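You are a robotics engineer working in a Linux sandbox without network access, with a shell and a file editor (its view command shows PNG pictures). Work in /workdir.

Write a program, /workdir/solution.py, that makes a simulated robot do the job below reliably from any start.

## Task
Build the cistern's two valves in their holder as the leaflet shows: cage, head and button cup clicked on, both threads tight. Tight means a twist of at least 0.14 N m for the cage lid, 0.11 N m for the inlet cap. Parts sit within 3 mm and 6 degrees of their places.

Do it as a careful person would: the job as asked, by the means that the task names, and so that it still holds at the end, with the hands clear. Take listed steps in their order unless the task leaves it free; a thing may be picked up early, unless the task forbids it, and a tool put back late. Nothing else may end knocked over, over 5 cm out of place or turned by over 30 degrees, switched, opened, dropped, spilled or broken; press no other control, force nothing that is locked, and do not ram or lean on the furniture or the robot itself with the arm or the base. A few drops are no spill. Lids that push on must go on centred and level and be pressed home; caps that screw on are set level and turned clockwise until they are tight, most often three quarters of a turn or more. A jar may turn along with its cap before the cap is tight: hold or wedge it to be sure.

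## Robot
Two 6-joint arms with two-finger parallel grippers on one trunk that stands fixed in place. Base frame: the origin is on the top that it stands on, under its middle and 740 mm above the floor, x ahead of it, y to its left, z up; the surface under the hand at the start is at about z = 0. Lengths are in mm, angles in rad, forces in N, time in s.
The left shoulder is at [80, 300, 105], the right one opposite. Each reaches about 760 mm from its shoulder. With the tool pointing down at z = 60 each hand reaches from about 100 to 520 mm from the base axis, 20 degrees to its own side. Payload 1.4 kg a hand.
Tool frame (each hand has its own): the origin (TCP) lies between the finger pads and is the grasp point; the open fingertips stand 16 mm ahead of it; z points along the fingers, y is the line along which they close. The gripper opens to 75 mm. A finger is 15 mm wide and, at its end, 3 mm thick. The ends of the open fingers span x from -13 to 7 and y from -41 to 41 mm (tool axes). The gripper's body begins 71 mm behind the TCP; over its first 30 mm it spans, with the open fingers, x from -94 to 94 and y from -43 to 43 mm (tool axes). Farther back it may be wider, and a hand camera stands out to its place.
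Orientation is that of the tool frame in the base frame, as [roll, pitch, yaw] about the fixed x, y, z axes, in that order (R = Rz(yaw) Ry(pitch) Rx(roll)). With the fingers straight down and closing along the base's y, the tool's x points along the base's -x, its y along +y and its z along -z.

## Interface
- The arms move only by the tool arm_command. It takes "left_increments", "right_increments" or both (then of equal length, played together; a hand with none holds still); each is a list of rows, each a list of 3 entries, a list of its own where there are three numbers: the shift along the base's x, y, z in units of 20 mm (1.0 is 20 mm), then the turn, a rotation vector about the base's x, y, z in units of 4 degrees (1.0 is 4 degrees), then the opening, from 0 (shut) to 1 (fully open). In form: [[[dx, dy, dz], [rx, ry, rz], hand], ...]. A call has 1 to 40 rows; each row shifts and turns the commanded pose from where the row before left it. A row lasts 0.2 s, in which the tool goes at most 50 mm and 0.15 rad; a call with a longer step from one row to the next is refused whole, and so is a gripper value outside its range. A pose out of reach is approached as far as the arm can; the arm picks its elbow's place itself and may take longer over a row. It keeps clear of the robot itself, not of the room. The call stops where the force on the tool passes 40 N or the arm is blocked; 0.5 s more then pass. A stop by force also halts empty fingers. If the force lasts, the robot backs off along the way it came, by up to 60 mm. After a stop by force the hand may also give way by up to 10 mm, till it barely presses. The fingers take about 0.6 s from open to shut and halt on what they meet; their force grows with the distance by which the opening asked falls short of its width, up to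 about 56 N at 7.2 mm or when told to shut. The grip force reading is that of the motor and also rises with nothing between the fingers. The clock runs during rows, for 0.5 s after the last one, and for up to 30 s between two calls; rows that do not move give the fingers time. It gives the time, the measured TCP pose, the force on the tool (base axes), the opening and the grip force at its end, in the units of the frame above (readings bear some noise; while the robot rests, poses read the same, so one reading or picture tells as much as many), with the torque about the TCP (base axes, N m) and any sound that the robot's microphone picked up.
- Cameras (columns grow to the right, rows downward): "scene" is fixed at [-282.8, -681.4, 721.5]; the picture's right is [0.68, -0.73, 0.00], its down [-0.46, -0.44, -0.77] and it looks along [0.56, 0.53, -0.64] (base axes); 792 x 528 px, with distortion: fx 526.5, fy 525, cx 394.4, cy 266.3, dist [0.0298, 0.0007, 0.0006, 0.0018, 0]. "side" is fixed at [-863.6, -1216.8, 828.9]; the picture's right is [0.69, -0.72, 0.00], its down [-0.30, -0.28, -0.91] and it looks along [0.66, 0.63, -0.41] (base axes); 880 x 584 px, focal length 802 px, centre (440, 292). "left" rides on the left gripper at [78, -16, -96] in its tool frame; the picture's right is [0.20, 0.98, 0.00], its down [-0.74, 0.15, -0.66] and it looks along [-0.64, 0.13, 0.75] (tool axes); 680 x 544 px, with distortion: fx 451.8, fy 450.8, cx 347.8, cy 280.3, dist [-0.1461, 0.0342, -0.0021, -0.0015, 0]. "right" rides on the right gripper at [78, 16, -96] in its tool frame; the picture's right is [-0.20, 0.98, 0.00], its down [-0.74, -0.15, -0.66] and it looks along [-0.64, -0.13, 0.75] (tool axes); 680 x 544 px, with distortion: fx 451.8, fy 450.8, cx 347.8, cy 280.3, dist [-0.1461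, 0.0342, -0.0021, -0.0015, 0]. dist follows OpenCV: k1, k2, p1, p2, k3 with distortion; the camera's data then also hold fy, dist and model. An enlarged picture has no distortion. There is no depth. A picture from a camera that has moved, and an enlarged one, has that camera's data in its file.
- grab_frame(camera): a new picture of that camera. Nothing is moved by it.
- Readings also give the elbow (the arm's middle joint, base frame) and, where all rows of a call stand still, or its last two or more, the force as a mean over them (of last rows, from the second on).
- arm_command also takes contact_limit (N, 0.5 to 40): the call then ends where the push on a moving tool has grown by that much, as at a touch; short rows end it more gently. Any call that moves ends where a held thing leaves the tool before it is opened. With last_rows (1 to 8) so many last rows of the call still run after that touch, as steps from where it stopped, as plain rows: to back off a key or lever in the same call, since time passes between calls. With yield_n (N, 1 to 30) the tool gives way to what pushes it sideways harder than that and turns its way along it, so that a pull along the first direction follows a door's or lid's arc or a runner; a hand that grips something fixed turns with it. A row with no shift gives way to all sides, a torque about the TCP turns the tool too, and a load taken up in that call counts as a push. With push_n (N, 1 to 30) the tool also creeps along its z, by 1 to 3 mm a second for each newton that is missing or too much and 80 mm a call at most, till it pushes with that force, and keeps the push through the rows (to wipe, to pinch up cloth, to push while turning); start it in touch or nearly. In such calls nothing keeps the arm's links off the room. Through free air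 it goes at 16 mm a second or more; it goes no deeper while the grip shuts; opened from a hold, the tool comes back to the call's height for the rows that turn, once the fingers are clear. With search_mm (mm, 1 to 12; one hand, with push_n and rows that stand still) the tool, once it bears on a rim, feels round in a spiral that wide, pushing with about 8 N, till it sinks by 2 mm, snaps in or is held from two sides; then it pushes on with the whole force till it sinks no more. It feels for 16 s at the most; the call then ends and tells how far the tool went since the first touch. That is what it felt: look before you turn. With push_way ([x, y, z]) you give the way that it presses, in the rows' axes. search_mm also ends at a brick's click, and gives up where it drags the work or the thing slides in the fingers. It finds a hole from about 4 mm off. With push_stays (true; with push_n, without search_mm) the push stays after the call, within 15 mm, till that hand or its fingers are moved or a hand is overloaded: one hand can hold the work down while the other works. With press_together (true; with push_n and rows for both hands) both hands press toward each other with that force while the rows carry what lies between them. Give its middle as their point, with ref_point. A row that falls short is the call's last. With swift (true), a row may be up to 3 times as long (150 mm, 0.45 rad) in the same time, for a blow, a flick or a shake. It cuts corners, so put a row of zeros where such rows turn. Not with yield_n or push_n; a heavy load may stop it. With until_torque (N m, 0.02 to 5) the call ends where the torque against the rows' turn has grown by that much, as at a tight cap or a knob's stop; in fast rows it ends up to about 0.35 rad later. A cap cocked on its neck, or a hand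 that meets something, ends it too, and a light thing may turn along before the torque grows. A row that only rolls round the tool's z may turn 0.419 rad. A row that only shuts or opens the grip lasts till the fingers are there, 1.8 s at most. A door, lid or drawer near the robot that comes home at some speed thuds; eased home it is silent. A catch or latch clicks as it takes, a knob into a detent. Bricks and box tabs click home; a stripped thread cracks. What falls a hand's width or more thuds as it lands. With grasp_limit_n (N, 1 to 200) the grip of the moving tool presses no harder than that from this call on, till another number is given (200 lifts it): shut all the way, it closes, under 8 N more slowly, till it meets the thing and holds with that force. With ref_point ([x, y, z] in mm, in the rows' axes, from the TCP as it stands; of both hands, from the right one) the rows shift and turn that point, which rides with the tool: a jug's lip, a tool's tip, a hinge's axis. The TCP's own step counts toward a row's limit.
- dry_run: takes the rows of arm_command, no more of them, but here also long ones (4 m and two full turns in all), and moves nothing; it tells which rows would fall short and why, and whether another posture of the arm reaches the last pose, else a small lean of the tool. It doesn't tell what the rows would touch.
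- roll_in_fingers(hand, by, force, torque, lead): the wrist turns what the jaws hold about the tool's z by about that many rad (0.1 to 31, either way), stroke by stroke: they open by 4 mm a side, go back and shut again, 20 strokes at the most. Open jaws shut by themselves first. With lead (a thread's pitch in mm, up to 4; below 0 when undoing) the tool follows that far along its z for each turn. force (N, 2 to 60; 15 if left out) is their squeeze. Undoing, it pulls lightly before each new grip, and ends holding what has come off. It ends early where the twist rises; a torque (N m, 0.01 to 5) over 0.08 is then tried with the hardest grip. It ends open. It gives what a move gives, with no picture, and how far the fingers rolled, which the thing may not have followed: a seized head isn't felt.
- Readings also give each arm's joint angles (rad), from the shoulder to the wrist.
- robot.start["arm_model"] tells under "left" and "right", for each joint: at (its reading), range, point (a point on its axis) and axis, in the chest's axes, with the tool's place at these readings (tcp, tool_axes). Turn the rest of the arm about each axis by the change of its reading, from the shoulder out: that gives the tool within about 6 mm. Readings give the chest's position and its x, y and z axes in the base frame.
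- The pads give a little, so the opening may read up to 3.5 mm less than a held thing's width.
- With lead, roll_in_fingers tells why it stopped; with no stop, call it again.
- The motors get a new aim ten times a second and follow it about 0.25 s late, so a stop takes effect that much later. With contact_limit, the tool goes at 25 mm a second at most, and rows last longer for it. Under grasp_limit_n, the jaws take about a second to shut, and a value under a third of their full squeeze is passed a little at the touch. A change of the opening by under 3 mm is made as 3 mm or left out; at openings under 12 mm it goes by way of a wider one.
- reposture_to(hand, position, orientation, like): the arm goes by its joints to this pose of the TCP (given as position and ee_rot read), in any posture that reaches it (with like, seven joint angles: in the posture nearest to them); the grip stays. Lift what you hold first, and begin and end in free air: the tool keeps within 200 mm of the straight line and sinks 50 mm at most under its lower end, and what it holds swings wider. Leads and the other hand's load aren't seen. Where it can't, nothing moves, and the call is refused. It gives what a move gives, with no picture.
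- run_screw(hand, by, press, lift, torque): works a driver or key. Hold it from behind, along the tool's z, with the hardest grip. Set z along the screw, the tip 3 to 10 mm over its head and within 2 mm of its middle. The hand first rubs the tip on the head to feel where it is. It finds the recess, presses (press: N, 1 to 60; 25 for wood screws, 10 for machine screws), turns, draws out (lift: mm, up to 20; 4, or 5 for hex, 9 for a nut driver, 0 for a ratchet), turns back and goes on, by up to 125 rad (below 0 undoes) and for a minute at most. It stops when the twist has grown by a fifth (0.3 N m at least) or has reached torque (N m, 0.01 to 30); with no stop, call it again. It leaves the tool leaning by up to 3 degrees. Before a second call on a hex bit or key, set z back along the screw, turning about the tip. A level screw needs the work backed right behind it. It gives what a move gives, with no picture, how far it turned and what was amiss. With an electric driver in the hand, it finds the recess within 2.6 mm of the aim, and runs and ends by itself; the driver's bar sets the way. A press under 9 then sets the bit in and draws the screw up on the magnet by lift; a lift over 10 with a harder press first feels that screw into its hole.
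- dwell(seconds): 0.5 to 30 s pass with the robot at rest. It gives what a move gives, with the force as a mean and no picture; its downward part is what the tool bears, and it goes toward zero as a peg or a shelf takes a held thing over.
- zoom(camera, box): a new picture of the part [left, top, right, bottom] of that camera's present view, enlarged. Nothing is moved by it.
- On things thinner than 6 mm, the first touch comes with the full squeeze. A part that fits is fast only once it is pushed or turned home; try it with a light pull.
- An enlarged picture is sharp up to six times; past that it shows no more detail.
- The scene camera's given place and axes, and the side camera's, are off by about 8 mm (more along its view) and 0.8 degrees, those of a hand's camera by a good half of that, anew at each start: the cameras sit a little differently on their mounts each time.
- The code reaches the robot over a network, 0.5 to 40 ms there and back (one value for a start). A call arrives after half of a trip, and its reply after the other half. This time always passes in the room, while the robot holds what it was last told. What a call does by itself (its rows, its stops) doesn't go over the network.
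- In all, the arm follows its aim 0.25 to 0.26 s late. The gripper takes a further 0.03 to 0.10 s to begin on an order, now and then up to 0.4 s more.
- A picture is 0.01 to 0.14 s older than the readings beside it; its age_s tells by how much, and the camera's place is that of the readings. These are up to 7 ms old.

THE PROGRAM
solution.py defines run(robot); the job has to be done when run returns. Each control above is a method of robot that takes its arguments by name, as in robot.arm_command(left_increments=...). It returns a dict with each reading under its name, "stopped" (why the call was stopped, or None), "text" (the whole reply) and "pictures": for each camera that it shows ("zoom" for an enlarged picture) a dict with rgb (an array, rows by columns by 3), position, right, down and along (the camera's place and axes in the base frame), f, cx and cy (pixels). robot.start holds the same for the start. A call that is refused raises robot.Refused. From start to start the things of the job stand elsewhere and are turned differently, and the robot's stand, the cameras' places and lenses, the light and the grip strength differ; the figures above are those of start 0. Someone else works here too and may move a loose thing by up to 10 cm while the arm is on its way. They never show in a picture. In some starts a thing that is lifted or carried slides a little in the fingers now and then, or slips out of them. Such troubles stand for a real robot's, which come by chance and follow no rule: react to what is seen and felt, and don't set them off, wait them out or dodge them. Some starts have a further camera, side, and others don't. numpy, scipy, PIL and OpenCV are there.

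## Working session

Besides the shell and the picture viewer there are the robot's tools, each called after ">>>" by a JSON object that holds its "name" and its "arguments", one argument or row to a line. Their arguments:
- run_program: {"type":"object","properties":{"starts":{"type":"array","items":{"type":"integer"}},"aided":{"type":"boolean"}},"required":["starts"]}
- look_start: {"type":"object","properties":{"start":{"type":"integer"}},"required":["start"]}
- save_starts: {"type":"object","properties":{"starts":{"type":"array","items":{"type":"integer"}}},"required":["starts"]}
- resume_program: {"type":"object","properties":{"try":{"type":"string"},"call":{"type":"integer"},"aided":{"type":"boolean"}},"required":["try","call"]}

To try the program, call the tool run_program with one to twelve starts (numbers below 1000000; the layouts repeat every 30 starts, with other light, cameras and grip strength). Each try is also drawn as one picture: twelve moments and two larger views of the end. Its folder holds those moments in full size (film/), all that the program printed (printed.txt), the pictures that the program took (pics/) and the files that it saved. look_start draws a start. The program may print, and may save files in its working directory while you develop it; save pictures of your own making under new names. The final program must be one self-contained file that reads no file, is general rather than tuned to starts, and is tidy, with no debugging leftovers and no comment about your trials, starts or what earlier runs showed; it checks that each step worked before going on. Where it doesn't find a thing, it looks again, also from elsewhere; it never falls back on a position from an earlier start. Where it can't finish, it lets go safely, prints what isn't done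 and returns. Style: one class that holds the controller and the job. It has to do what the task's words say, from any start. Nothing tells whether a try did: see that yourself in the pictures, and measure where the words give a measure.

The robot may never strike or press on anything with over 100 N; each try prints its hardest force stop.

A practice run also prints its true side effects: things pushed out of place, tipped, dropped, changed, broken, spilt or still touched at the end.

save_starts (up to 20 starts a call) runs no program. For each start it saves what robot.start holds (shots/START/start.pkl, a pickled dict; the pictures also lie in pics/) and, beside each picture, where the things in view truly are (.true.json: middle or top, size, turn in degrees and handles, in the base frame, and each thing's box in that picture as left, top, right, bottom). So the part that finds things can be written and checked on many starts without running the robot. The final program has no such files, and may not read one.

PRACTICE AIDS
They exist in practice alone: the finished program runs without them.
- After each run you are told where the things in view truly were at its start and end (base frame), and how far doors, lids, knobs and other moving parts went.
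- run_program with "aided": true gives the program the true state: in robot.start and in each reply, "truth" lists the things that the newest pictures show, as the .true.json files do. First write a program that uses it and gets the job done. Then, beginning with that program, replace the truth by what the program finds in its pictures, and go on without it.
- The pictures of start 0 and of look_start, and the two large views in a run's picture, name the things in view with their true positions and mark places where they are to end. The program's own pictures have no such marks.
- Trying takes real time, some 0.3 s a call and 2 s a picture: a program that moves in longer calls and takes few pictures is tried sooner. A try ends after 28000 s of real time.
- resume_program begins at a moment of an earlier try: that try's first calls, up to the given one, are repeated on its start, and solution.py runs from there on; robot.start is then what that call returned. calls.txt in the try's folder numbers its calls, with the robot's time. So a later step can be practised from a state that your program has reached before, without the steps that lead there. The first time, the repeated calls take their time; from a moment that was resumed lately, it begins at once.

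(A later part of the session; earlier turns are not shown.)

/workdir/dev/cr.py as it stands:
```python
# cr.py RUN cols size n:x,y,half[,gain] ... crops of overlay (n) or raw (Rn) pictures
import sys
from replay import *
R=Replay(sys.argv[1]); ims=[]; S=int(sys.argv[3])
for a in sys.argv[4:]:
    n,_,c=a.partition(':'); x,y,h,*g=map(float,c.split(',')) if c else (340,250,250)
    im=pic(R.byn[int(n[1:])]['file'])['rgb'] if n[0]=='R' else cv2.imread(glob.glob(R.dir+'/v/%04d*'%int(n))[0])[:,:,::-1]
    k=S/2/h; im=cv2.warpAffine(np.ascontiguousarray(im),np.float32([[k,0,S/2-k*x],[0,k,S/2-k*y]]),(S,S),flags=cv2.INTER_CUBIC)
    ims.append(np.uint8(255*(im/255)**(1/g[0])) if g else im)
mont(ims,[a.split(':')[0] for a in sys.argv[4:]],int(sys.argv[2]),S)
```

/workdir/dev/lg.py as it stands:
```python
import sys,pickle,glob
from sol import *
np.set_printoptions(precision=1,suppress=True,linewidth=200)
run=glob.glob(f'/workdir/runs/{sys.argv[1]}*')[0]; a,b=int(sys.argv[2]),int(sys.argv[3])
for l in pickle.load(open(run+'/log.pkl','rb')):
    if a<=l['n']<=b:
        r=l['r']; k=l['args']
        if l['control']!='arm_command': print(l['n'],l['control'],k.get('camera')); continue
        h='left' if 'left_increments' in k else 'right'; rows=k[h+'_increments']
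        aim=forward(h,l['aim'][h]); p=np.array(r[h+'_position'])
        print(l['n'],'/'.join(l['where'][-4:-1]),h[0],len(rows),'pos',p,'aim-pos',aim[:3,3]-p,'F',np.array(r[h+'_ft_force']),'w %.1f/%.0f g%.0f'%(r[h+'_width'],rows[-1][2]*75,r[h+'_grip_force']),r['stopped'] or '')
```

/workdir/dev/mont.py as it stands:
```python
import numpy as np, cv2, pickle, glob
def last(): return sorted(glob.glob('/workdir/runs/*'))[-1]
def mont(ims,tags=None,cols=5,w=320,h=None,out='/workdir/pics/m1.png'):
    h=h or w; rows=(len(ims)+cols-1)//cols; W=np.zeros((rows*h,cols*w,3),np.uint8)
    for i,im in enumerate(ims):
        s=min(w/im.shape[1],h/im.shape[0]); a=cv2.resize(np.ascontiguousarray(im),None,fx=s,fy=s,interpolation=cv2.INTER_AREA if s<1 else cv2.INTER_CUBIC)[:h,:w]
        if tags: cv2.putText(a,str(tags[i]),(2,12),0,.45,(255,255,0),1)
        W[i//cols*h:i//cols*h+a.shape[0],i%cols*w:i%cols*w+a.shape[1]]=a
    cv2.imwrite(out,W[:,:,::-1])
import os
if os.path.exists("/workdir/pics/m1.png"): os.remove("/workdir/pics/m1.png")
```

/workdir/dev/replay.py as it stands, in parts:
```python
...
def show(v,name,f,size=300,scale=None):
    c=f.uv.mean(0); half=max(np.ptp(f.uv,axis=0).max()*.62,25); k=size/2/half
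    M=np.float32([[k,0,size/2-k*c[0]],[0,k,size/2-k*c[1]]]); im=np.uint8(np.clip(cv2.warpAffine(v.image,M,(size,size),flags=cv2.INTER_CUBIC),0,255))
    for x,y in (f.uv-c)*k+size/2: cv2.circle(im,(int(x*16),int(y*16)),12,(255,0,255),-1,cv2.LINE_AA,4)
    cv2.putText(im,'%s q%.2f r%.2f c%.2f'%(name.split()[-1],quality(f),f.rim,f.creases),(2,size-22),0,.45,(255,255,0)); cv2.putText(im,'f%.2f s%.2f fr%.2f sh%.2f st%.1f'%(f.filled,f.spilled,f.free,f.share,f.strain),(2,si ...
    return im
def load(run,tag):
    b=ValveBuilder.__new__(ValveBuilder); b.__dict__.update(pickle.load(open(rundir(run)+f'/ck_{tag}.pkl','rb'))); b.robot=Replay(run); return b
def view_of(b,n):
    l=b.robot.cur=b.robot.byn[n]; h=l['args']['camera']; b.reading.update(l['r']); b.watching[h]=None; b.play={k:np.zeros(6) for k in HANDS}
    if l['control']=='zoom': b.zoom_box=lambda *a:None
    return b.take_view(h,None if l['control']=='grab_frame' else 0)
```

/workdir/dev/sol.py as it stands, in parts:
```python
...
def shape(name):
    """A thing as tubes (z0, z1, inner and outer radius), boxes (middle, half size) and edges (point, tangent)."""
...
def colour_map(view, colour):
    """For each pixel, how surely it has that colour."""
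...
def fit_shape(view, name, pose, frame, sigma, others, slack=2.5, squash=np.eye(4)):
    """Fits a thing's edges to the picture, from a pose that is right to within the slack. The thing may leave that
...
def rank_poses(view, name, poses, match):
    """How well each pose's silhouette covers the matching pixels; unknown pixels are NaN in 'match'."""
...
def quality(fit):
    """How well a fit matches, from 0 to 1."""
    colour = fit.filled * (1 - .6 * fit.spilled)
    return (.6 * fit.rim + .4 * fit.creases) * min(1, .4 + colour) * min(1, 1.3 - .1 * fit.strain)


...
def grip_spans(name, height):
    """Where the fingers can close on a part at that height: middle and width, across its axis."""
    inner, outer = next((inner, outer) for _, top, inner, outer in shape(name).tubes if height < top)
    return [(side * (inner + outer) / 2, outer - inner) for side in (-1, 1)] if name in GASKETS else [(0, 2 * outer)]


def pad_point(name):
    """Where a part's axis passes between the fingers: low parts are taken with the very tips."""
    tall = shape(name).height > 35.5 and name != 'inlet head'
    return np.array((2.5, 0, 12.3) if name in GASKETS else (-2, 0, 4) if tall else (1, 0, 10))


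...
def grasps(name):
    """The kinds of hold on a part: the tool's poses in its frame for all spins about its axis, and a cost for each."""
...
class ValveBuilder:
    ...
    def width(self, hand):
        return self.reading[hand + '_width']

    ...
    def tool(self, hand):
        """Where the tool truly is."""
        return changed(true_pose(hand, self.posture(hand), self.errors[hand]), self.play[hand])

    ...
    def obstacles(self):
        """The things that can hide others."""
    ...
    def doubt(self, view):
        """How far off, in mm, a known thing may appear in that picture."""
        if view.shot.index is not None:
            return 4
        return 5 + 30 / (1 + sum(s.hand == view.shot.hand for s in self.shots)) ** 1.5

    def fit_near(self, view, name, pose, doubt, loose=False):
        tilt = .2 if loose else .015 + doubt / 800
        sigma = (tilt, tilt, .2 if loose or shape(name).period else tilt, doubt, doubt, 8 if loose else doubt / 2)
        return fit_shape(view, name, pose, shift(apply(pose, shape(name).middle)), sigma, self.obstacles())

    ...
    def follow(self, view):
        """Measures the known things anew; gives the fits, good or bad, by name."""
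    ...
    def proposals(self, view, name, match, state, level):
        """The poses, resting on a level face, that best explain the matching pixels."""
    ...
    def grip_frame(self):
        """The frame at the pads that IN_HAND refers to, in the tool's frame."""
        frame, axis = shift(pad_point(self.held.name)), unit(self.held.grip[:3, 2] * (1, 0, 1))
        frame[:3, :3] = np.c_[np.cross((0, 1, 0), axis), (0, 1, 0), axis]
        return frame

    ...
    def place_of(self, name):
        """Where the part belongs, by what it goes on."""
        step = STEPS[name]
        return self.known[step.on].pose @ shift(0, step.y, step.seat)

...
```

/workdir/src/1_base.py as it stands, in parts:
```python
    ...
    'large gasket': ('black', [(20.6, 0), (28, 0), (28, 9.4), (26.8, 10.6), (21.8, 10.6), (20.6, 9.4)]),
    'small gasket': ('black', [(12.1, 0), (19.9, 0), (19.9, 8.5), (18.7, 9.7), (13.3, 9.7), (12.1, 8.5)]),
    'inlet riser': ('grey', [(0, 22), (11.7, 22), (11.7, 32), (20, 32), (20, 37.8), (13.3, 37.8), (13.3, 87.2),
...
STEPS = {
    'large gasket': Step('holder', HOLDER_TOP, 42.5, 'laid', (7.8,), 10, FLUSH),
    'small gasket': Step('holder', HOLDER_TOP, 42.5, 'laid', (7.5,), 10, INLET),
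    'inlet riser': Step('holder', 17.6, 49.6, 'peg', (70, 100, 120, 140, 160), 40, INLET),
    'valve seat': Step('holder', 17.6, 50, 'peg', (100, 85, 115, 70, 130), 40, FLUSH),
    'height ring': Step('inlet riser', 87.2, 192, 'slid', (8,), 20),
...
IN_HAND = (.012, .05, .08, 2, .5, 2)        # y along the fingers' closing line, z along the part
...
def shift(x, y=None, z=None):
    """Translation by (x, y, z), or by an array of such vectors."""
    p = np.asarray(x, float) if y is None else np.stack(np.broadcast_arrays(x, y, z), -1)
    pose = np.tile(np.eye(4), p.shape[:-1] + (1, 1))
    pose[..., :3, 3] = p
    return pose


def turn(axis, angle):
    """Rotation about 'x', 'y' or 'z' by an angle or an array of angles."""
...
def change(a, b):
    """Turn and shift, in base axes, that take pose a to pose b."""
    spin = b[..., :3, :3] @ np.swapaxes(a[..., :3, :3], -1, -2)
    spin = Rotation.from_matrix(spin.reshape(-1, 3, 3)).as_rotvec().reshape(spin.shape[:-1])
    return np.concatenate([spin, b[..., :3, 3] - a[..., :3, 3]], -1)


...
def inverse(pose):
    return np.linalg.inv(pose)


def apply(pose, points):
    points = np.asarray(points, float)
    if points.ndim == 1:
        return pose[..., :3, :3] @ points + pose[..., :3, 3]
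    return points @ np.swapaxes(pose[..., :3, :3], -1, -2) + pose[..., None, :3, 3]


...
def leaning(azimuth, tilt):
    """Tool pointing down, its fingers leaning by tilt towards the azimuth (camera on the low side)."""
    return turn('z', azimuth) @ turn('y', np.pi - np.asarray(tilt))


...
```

View /workdir/pics/m2.png

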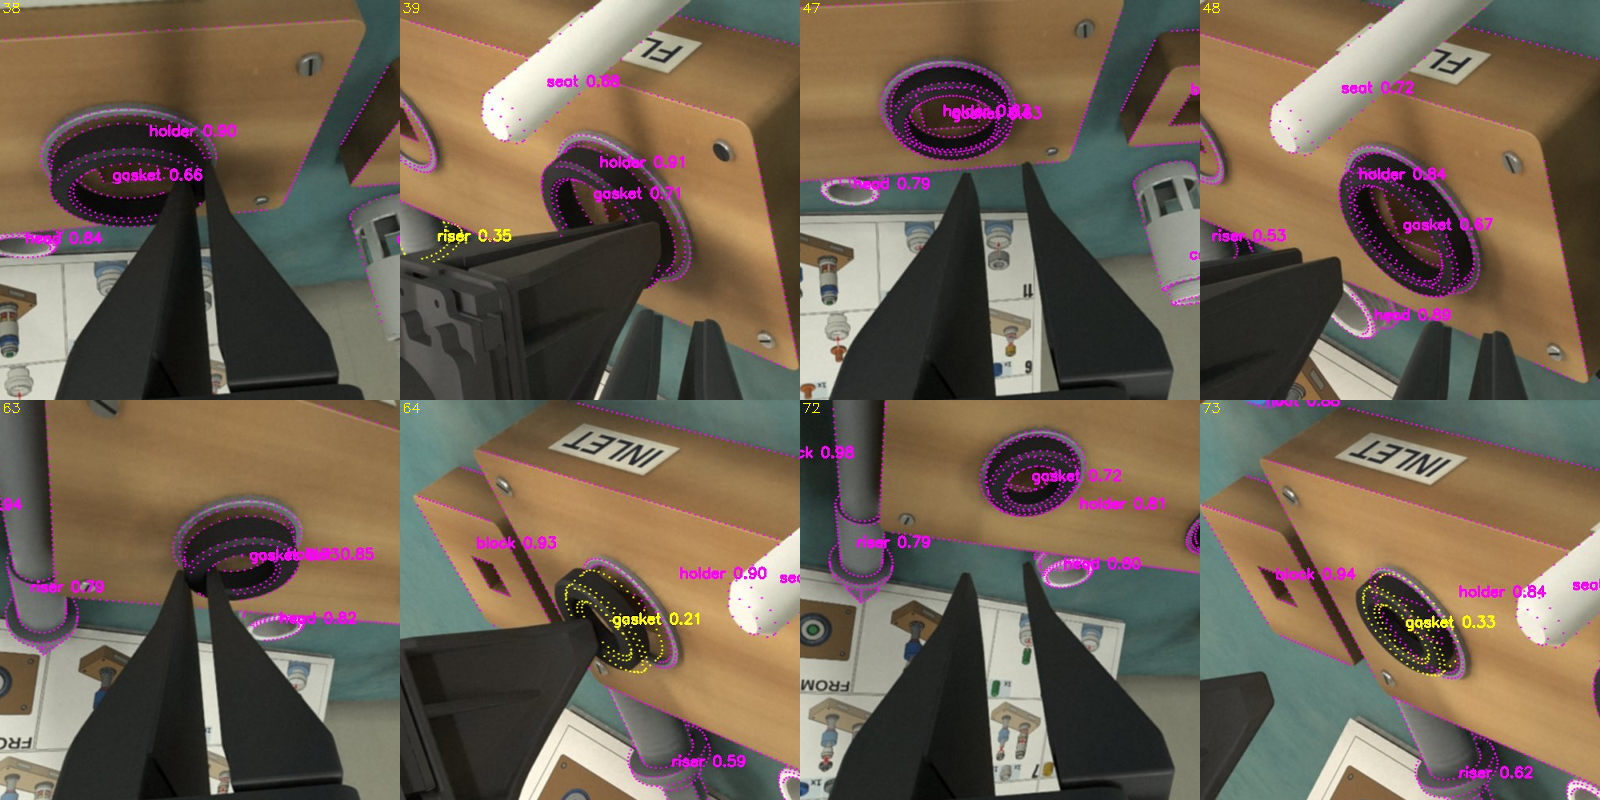

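View /workdir/pics/m1.png

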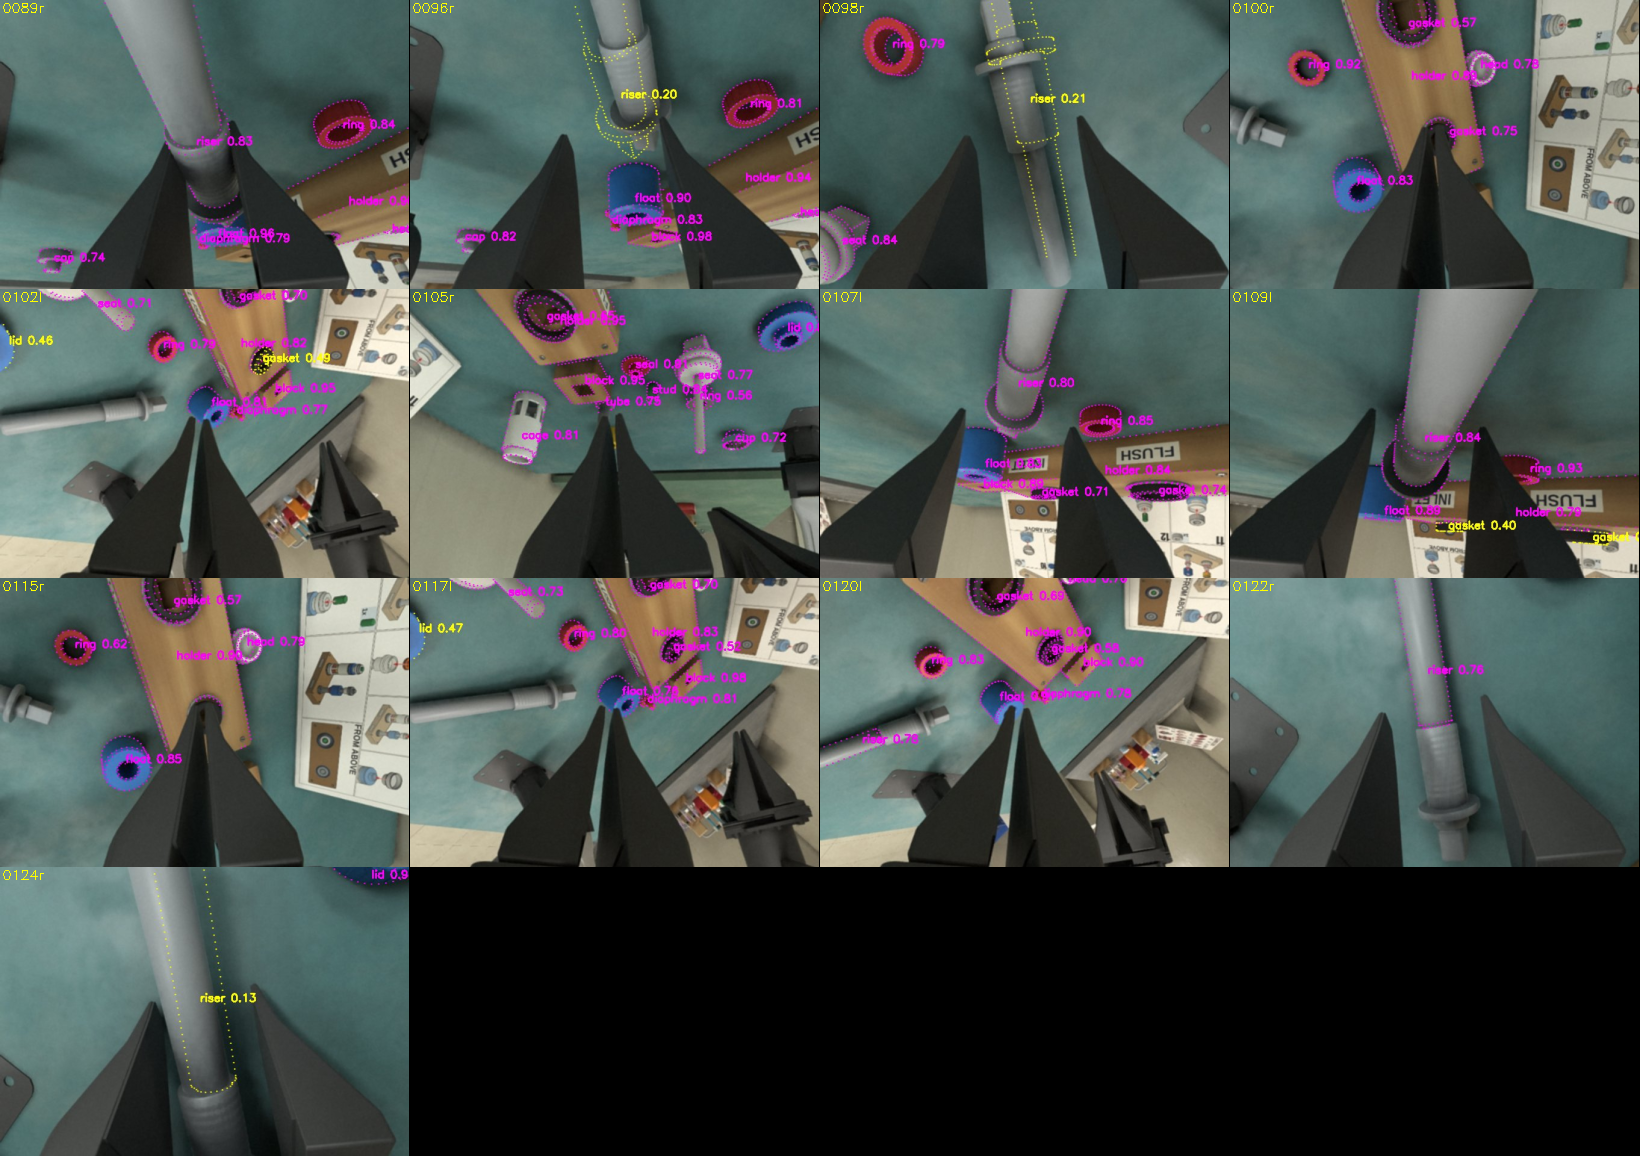

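```bash
cd /workdir; f=$(ls shots/0/pics/*scene*.true.json); head -c 900 $f; echo; cd dev; cat replay.py; python lg.py 018 105 113 | cut -c1-200
```

```text
{"time_s": 0.0, "things": [{"name": "large gasket", "centre": [198.0, -135.0, 6.0], "size": [56.0, 56.0, 11.0], "yaw": -62.0, "tilt": 0, "foot_top_z": [0.0, 11.0], "box": [336, 299, 363, 322]}, {"name": "valve seat", "centre": [247.0, 14.0, 77.0], "size": [56.0, 56.0, 153.0], "yaw": 14.0, "tilt": 0, "foot_top_z": [0.0, 153.0], "box": [305, 205, 331, 271]}, {"name": "flush seal", "centre": [334.0, 36.0, 8.0], "size": [42.0, 40.0, 16.0], "yaw": -93.0, "tilt": 0, "foot_top_z": [0.0, 16.0], "box": [333, 237, 352, 250]}, {"name": "lift tube", "centre": [415.0, 126.0, 43.0], "size": [34.0, 32.0, 86.0], "yaw": 67.0, "tilt": 0, "foot_top_z": [0.0, 86.0], "box": [335, 181, 349, 218]}, {"name": "flush float", "centre": [440.0, 231.0, 18.0], "size": [43.0, 43.0, 36.0], "yaw": -125.0, "tilt": 0, "foot_top_z": [0.0, 36.0], "box": [311, 178, 330, 199]}, {"name": "full flush ring", "centre": [247.0, 12
import json, glob, pickle, re, time, sys, os
from sol import *
import sol
from mont import mont
np.set_printoptions(precision=2,suppress=True,linewidth=200)
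def pic(f):
    p=json.load(open(f[:-3]+'json')); p['rgb']=cv2.imread(f)[:,:,::-1].copy(); return p
def rundir(run): return glob.glob(f'/workdir/runs/{run}*')[0]
class Replay:
    def __init__(s,run):
        s.dir=rundir(run); s.log=pickle.load(open(s.dir+'/log.pkl','rb'))
        s.start={**s.log[0]['r'],'pictures':{h:pic(f'{s.dir}/pics/000_{h}.png') for h in HANDS if os.path.exists(f'{s.dir}/pics/000_{h}.png')}}
        s.shots=[l for l in s.log if l['control'] in('grab_frame','zoom')]; s.byn={l['n']:l for l in s.log}
        fs=sorted([f for f in glob.glob(s.dir+'/pics/*.png') if '/000_' not in f],key=lambda f:int(f.split('/')[-1].split('_')[0]))
        for l,f in zip(s.shots[::-1],fs[::-1]): l['file']=f
    def reply(s,l):
        k='zoom' if l['control']=='zoom' else l['args']['camera']
        return {**l['r'],'pictures':{k:pic(l['file'])}}
    def grab_frame(s,camera,box=None): return s.reply(s.cur)
    zoom=grab_frame
def show(v,name,f,size=300,scale=None):
    c=f.uv.mean(0); half=max(np.ptp(f.uv,axis=0).max()*.62,25); k=size/2/half
    M=np.float32([[k,0,size/2-k*c[0]],[0,k,size/2-k*c[1]]]); im=np.uint8(np.clip(cv2.warpAffine(v.image,M,(size,size),flags=cv2.INTER_CUBIC),0,255))
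    for x,y in (f.uv-c)*k+size/2: cv2.circle(im,(int(x*16),int(y*16)),12,(255,0,255),-1,cv2.LINE_AA,4)
    cv2.putText(im,'%s q%.2f r%.2f c%.2f'%(name.split()[-1],quality(f),f.rim,f.creases),(2,size-22),0,.45,(255,255,0)); cv2.putText(im,'f%.2f s%.2f fr%.2f sh%.2f st%.1f'%(f.filled,f.spilled,f.free,f.share,f.strain),(2,size-6),0,.45,(255,255,0))
    return im
def load(run,tag):
    b=ValveBuilder.__new__(ValveBuilder); b.__dict__.update(pickle.load(open(rundir(run)+f'/ck_{tag}.pkl','rb'))); b.robot=Replay(run); return b
def view_of(b,n):
    l=b.robot.cur=b.robot.byn[n]; h=l['args']['camera']; b.reading.update(l['r']); b.watching[h]=None; b.play={k:np.zeros(6) for k in HANDS}
    if l['control']=='zoom': b.zoom_box=lambda *a:None
    return b.take_view(h,None if l['control']=='grab_frame' else 0)
105 grab_frame right
106 build_in/pick/travel l 19 pos [ 171.3 -128.    73.8] aim-pos [-1.1 -1.1  3.3] F [-1.1  1.7 -1.1] w 50.8/51 g0 
107 grab_frame left
108 build_in/pick/glide l 4 pos [ 181.4 -138.8   24.5] aim-pos [ 2.2  0.2 -1.1] F [-1.   5.5 -1.2] w 50.8/51 g0 
109 grab_frame left
110 build_in/pick/glide l 1 pos [ 181.9 -140.9   25.8] aim-pos [-0.6 -0.5 -0.9] F [ 0.  -0.7  0.2] w 50.8/51 g0 
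111 build_in/pick/set_opening l 2 pos [ 181.8 -141.3   24.9] aim-pos [-0.5 -0.1  0. ] F [ 0.3 -0.9 -0.9] w 25.0/0 g37 
112 pick/lift/glide l 4 pos [ 182.2 -140.5   68.9] aim-pos [ 0.2 -0.5  3.2] F [ 1.  -2.1  0.8] w 0.0/0 g4 stopped in row 4 (left hand): the held thing left the tool; the commanded pose is now the meas
113 dwell None
```

```bash
cd /workdir/dev; export OMP_NUM_THREADS=1; python cr.py 018 3 520 R47:280,135,100,1.6 R48:350,280,110,1.6 R39:360,260,120,1.6 R72:380,100,80,1.6 R73:350,290,100,1.6 R64:360,280,110,1.6
```

```text
(no output)
```

View /workdir/pics/m1.png

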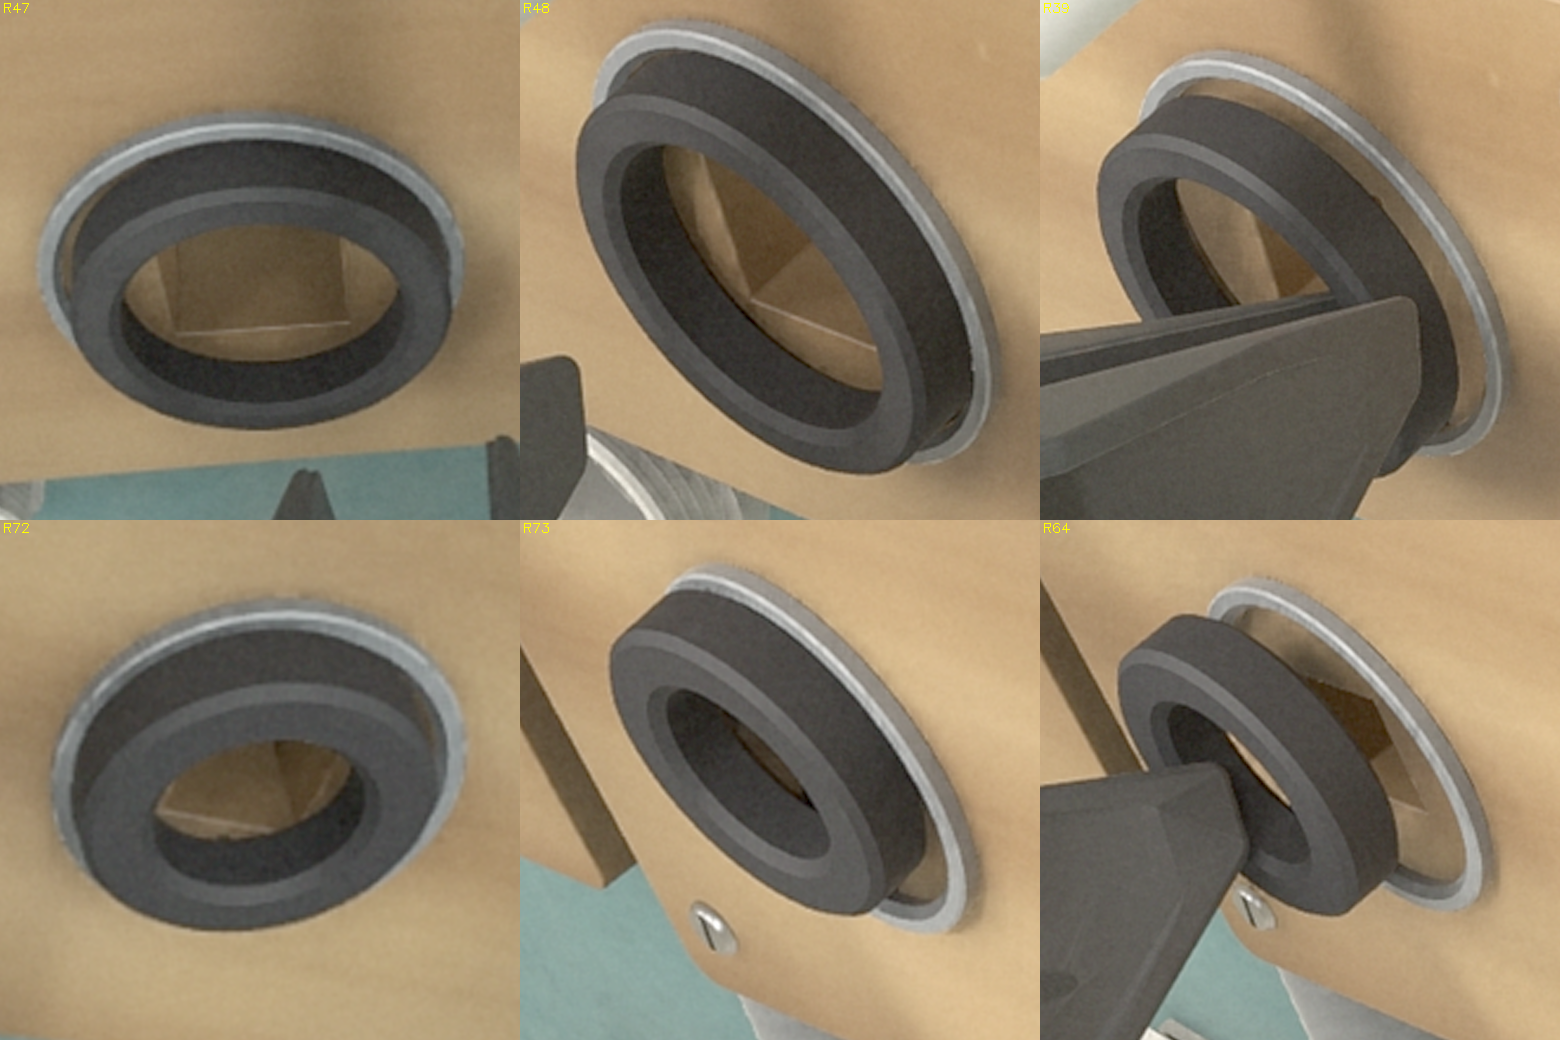

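```bash
cd /workdir/dev; export OMP_NUM_THREADS=1; cat > t15.py <<'EOF'
from replay import *
b=load('018','small_gasket'); name='small gasket'
th=b.known.pop(name); b.built.remove(name)
ims=[];labs=[]
for n,z in ((64,6),(73,0)):
    v=view_of(b,n); b.follow(v)
    place=b.place_of(name)@shift(0,0,z)
    ims.append(np.uint8(np.dstack([colour_map(v,'black')]*3)*255)[170:390,240:470]); labs.append('black')
    print(n,'light',np.percentile(v.light[250:330,320:380],[5,50,95]),v.table)
    res=[]
    for d in [(0,0,0),(3,0,0),(-3,0,0),(0,3,0),(0,-3,0),(0,0,3)]:
        p=place@shift(d); f=fit_shape(v,name,p,shift(p[:3,3]),(.06,.06,.1,3,3,3),b.obstacles(),4)
        o=change(np.eye(4),inverse(b.place_of(name))@f.pose); print(d,'%.2f'%quality(f),np.degrees(o[:2]).round(1),o[3:].round(1)); res.append(f)
    for f in (res[0],max(res,key=quality)): ims.append(show(v,name,f,400)); labs.append('')
mont(ims,labs,3,400)
EOF
python t15.py
```

```text
64 light [-1.83 -1.1  -0.54] [-0.25 -0.06  4.87]
(0, 0, 0) 0.18 [-2.4  3.1] [-0.6 -0.5  6.3]
(3, 0, 0) 0.19 [0.8 2.7] [2.7 0.2 6.1]
(-3, 0, 0) 0.23 [-0.8 -3. ] [-3.3  0.7  6.2]
(0, 3, 0) 0.17 [-2.3  1.9] [0.4 3.9 5.8]
(0, -3, 0) 0.63 [-1.4  1.4] [-3.2 -3.2  8.3]
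(0, 0, 3) 0.28 [-1.   1.6] [-2.4 -1.7  9. ]
73 light [-1.78 -1.09 -0.13] [-0.24 -0.07  4.81]
(0, 0, 0) 0.44 [-2.2  2.8] [-0.7 -2.9  0.9]
(3, 0, 0) 0.34 [ 0.8 -1.3] [ 2.3 -1.1  0.8]
(-3, 0, 0) 0.77 [-3.5  3.4] [-3.4 -0.2  2.9]
(0, 3, 0) 0.26 [-3.5  3.6] [-0.7  2.1  1. ]
(0, -3, 0) 0.76 [-3.8  3.1] [-2.1 -2.3  1.9]
(0, 0, 3) 0.77 [-3.6  3.3] [-3.2 -0.4  2.8]
```

View /workdir/pics/m1.png

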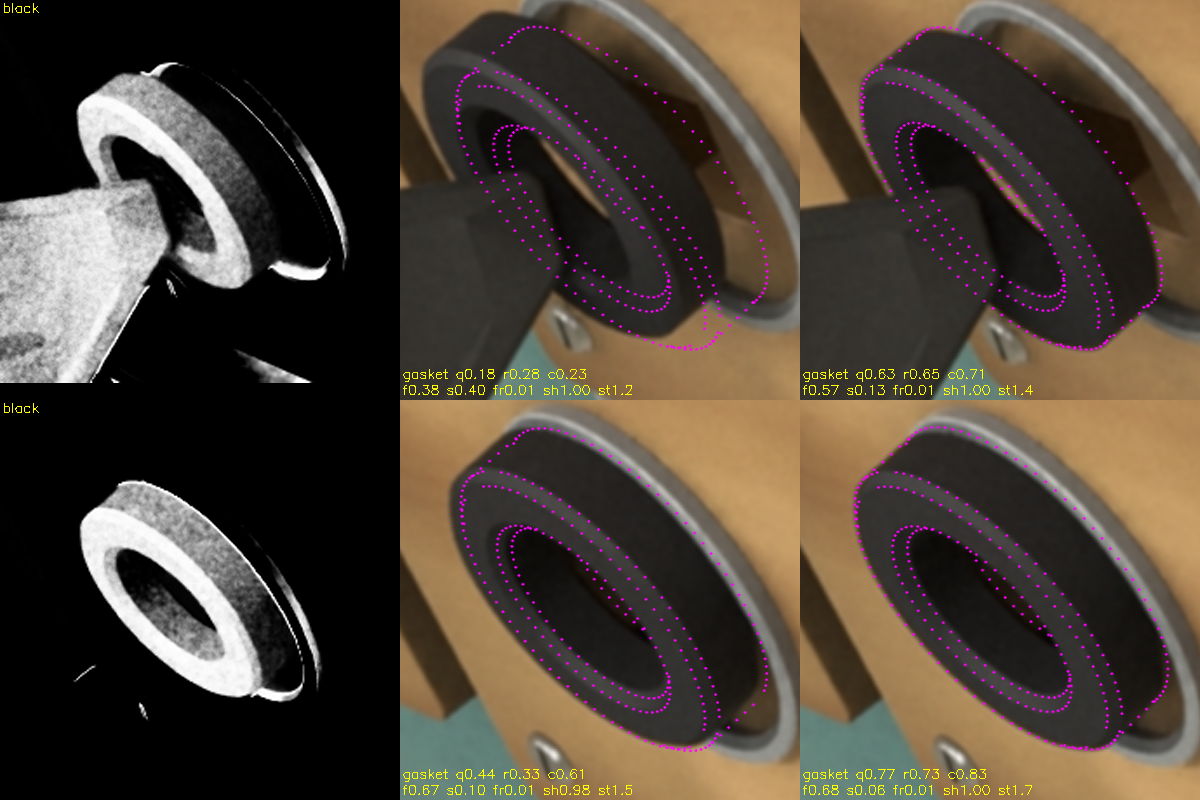

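```bash
cd /workdir/dev; export OMP_NUM_THREADS=1; cat > t16.py <<'EOF'
from replay import *
b=load('018','small_gasket'); name='inlet riser'
b.known.pop(name)
ims=[];labs=[]
for n in (102,117,120,98,122):
    v=view_of(b,n); b.follow(v)
    match=np.where(v.fingers,np.nan,colour_map(v,'grey'))
    for pose in b.proposals(v,name,match,'lying',0):
        f=b.fit_near(v,name,pose,b.doubt(v),True)
        if not f: print(n,'none'); continue
        turned=[b.fit_near(v,name,f.pose@turn('z',a),5,True) for a in np.radians([22,45,68])]
        f=max(filter(None,[f,*turned]),key=lambda f:f.rim+f.creases)
        print(n,'%.2f'%rank_poses(v,name,pose[None],match)[0],'q%.2f share %.2f n%d'%(quality(f),f.share,len(f.uv)),apply(f.pose,shape(name).middle).round(),f.pose[:3,2].round(2))
        ims.append(show(v,name,f,330)); labs.append(str(n))
mont(ims,labs,5,330)
EOF
python t16.py
```

```text
102 0.62 q0.78 share 0.95 n263 [ 152. -130.   17.] [-0.72  0.69 -0.04]
102 0.48 q0.37 share 0.79 n150 [ 535. -337.   19.] [ 0.26  0.96 -0.02]
102 0.55 q0.42 share 0.47 n126 [119. -92.  18.] [ 0.62 -0.78 -0.04]
117 0.54 q0.77 share 0.35 n94 [ 89. -68.  14.] [ 0.73 -0.68  0.06]
117 0.48 q0.50 share 0.84 n248 [ 140. -118.   16.] [-0.68  0.73  0.03]
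117 0.54 q0.41 share 0.50 n129 [122. -96.  17.] [ 0.66 -0.75  0.  ]
120 0.42 q0.36 share 0.59 n163 [ 153. -126.   16.] [ 0.73 -0.68  0.08]
120 0.56 q0.72 share 0.35 n62 [ 539. -329.   21.] [-0.24 -0.97  0.05]
120 0.47 q0.71 share 0.84 n216 [ 152. -129.   16.] [-0.72  0.69 -0.04]
98 0.54 q0.44 share 0.34 n177 [199.   3.  19.] [-0.13 -0.99 -0.1 ]
98 0.56 q0.39 share 0.49 n248 [ 156. -141.   24.] [ 0.76 -0.61 -0.23]
98 0.60 q0.24 share 0.51 n262 [192. -42.  15.] [0.18 0.98 0.04]
122 0.54 q0.34 share 0.60 n309 [ 232. -125.   12.] [ 1.   -0.03 -0.09]
122 0.57 q0.71 share 0.43 n222 [ 140. -120.   16.] [-0.73  0.68 -0.09]
122 0.52 q0.30 share 0.47 n252 [ 136. -116.   15.] [ 0.73 -0.68  0.05]
```

View /workdir/pics/m1.png

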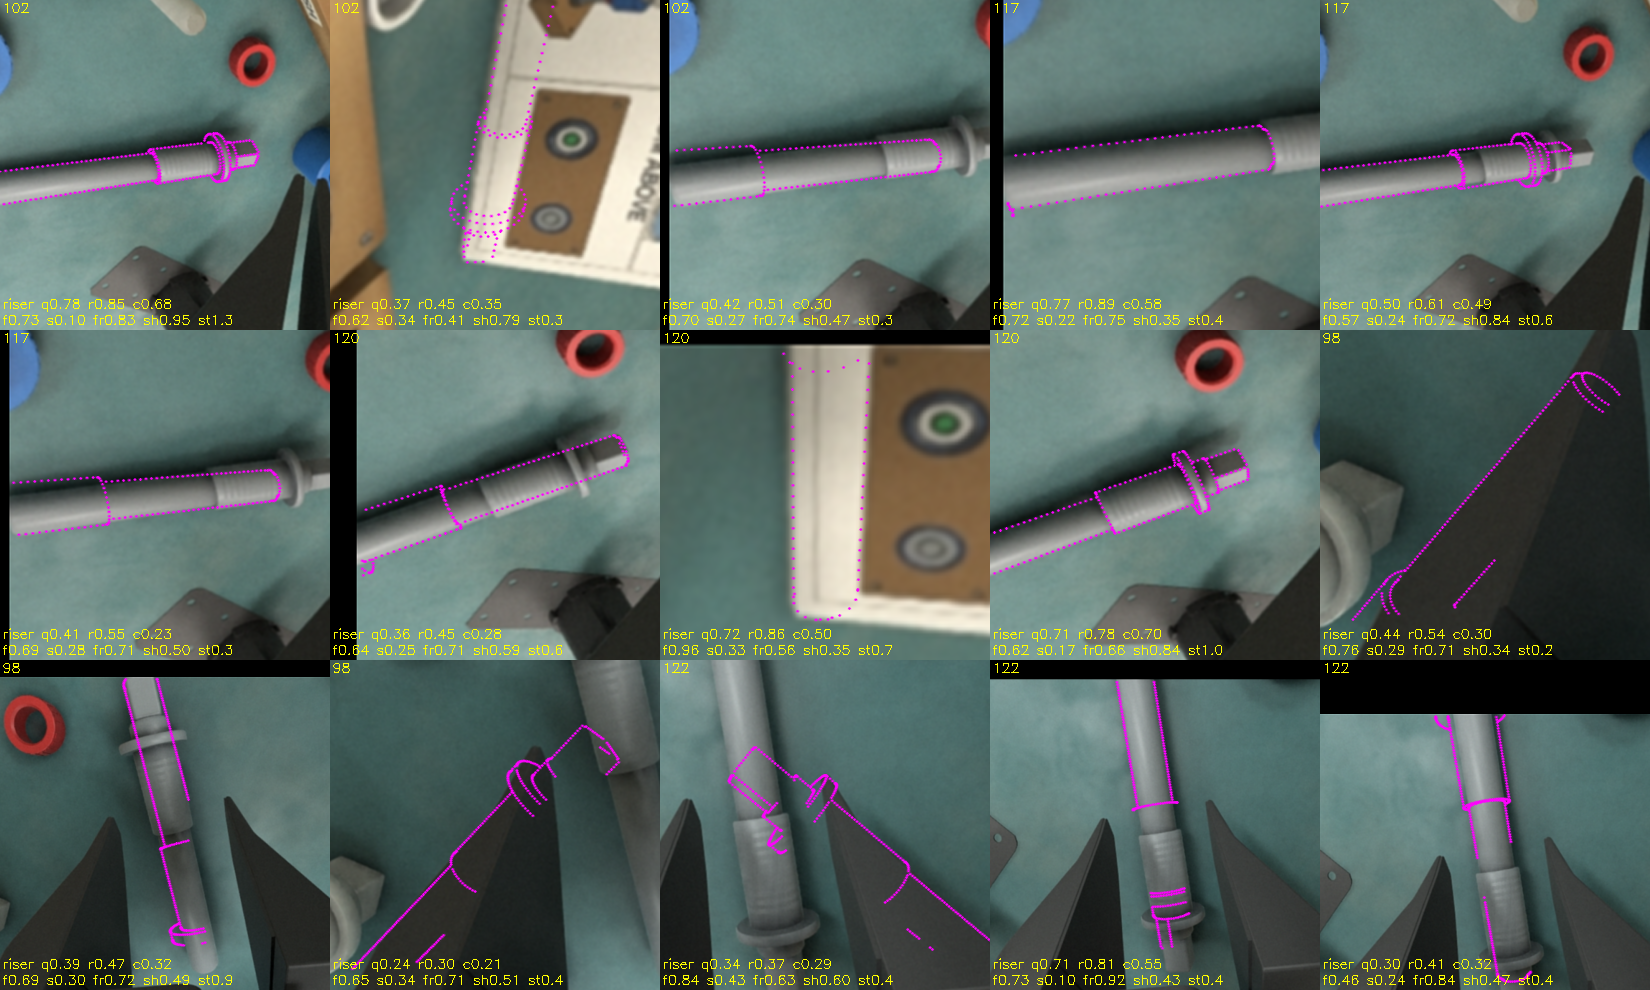

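```bash
cd /workdir/dev; export OMP_NUM_THREADS=1; cat > t17.py <<'EOF'
from replay import *
ims=[];labs=[]
for run,name,n in (('018','small gasket',57),('018','large gasket',32),('016','small gasket',60),('016','large gasket',31)):
    b=load(run,'small_gasket'); b.known.pop(name); b.built.remove(name)
    v=view_of(b,n); k=grasps(name); best=None
    for t in (15,25,35):
      for middle,w in grip_spans(name,STEPS[name].holds[0]):
        g=inverse(shift(0,middle,STEPS[name].holds[0])@leaning(0,np.radians(t))@shift(-pad_point(name)))
        b.held=SimpleNamespace(name=name,hand='right',grip=g); fr=v.tool@b.grip_frame()
        f=fit_shape(v,name,v.tool@g,fr,IN_HAND,[])
        if f and (not best or quality(f)>best[0]): best=quality(f),g,fr,t
    _,g,fr,t=best; print(run,name,t,'w',b.width('right'))
    for s in (1,.98,.96,.94,.92):
        c=v.tool@shift(g[:3,3]); sq=c@np.diag([1,s,1,1])@inverse(c)
        f=fit_shape(v,name,v.tool@g,fr,(.03,.05,.08,3,2,3),[],squash=sq); d=change(g,inverse(v.tool)@f.pose)
        print('  s',s,'q %.2f rim %.2f cr %.2f'%(quality(f),f.rim,f.creases),np.degrees(d[:3]).round(1),d[3:].round(1))
        if s in(1,.96): ims.append(show(v,name,f,400)); labs.append('%s %s'%(n,s))
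mont(ims,labs,4,400)
EOF
python t17.py
```

```text
018 small gasket 25 w 19.0
  s 1 q 0.64 rim 0.68 cr 0.69 [0.9 0.6 0.8] [-1.5 -0.6  1.3]
  s 0.98 q 0.59 rim 0.59 cr 0.68 [ 0.4  1.3 -0.3] [-0.2 -0.6 -0.6]
  s 0.96 q 0.55 rim 0.53 cr 0.64 [ 0.3  1.7 -1.3] [ 0.8 -0.6 -2.1]
  s 0.94 q 0.49 rim 0.44 cr 0.60 [ 0.5  1.5 -1.7] [ 1.  -0.5 -2.5]
  s 0.92 q 0.45 rim 0.38 cr 0.58 [ 0.2  1.5 -2.1] [ 1.3 -0.5 -3. ]
018 large gasket 25 w 19.0
  s 1 q 0.57 rim 0.60 cr 0.54 [ 0.5  0.3 -2.2] [-2.2 -0.5  1.4]
  s 0.98 q 0.53 rim 0.57 cr 0.47 [ 1.2  0.5 -1.3] [-1.1  0.2 -0.2]
  s 0.96 q 0.49 rim 0.54 cr 0.41 [ 1.8  0.7 -0.5] [-0.1  0.8 -1.8]
  s 0.94 q 0.44 rim 0.52 cr 0.36 [2.1 0.8 0.3] [ 0.7  1.2 -3.1]
  s 0.92 q 0.41 rim 0.49 cr 0.34 [2.1 0.8 0.4] [ 1.   1.3 -3.8]
016 small gasket 25 w 18.8
  s 1 q 0.67 rim 0.69 cr 0.71 [-0.2 -0.   0.8] [-0.7 -0.3  1.3]
  s 0.98 q 0.63 rim 0.63 cr 0.67 [-0.4  0.5 -0. ] [ 0.5 -0.2 -0.5]
  s 0.96 q 0.57 rim 0.54 cr 0.62 [-0.2  0.6 -0.7] [ 1.1 -0.1 -1.6]
  s 0.94 q 0.52 rim 0.47 cr 0.60 [-0.2  0.5 -1.2] [ 1.5 -0.1 -2.4]
  s 0.92 q 0.47 rim 0.41 cr 0.57 [-0.   0.3 -1.8] [ 1.6 -0.2 -2.7]
016 large gasket 25 w 18.8
  s 1 q 0.47 rim 0.50 cr 0.43 [-0.5 -1.6 -2. ] [-2.9 -0.1  1.2]
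  s 0.98 q 0.51 rim 0.57 cr 0.43 [ 0.2 -0.7 -1.3] [-2.   0.5 -0.3]
  s 0.96 q 0.47 rim 0.50 cr 0.44 [ 1.   0.  -1.1] [-1.3  0.6 -1. ]
  s 0.94 q 0.47 rim 0.50 cr 0.43 [ 1.5  0.8 -1.9] [-0.9  0.3 -1.2]
  s 0.92 q 0.45 rim 0.49 cr 0.41 [ 2.1  1.2 -1.5] [ 0.1  0.7 -2.4]
```

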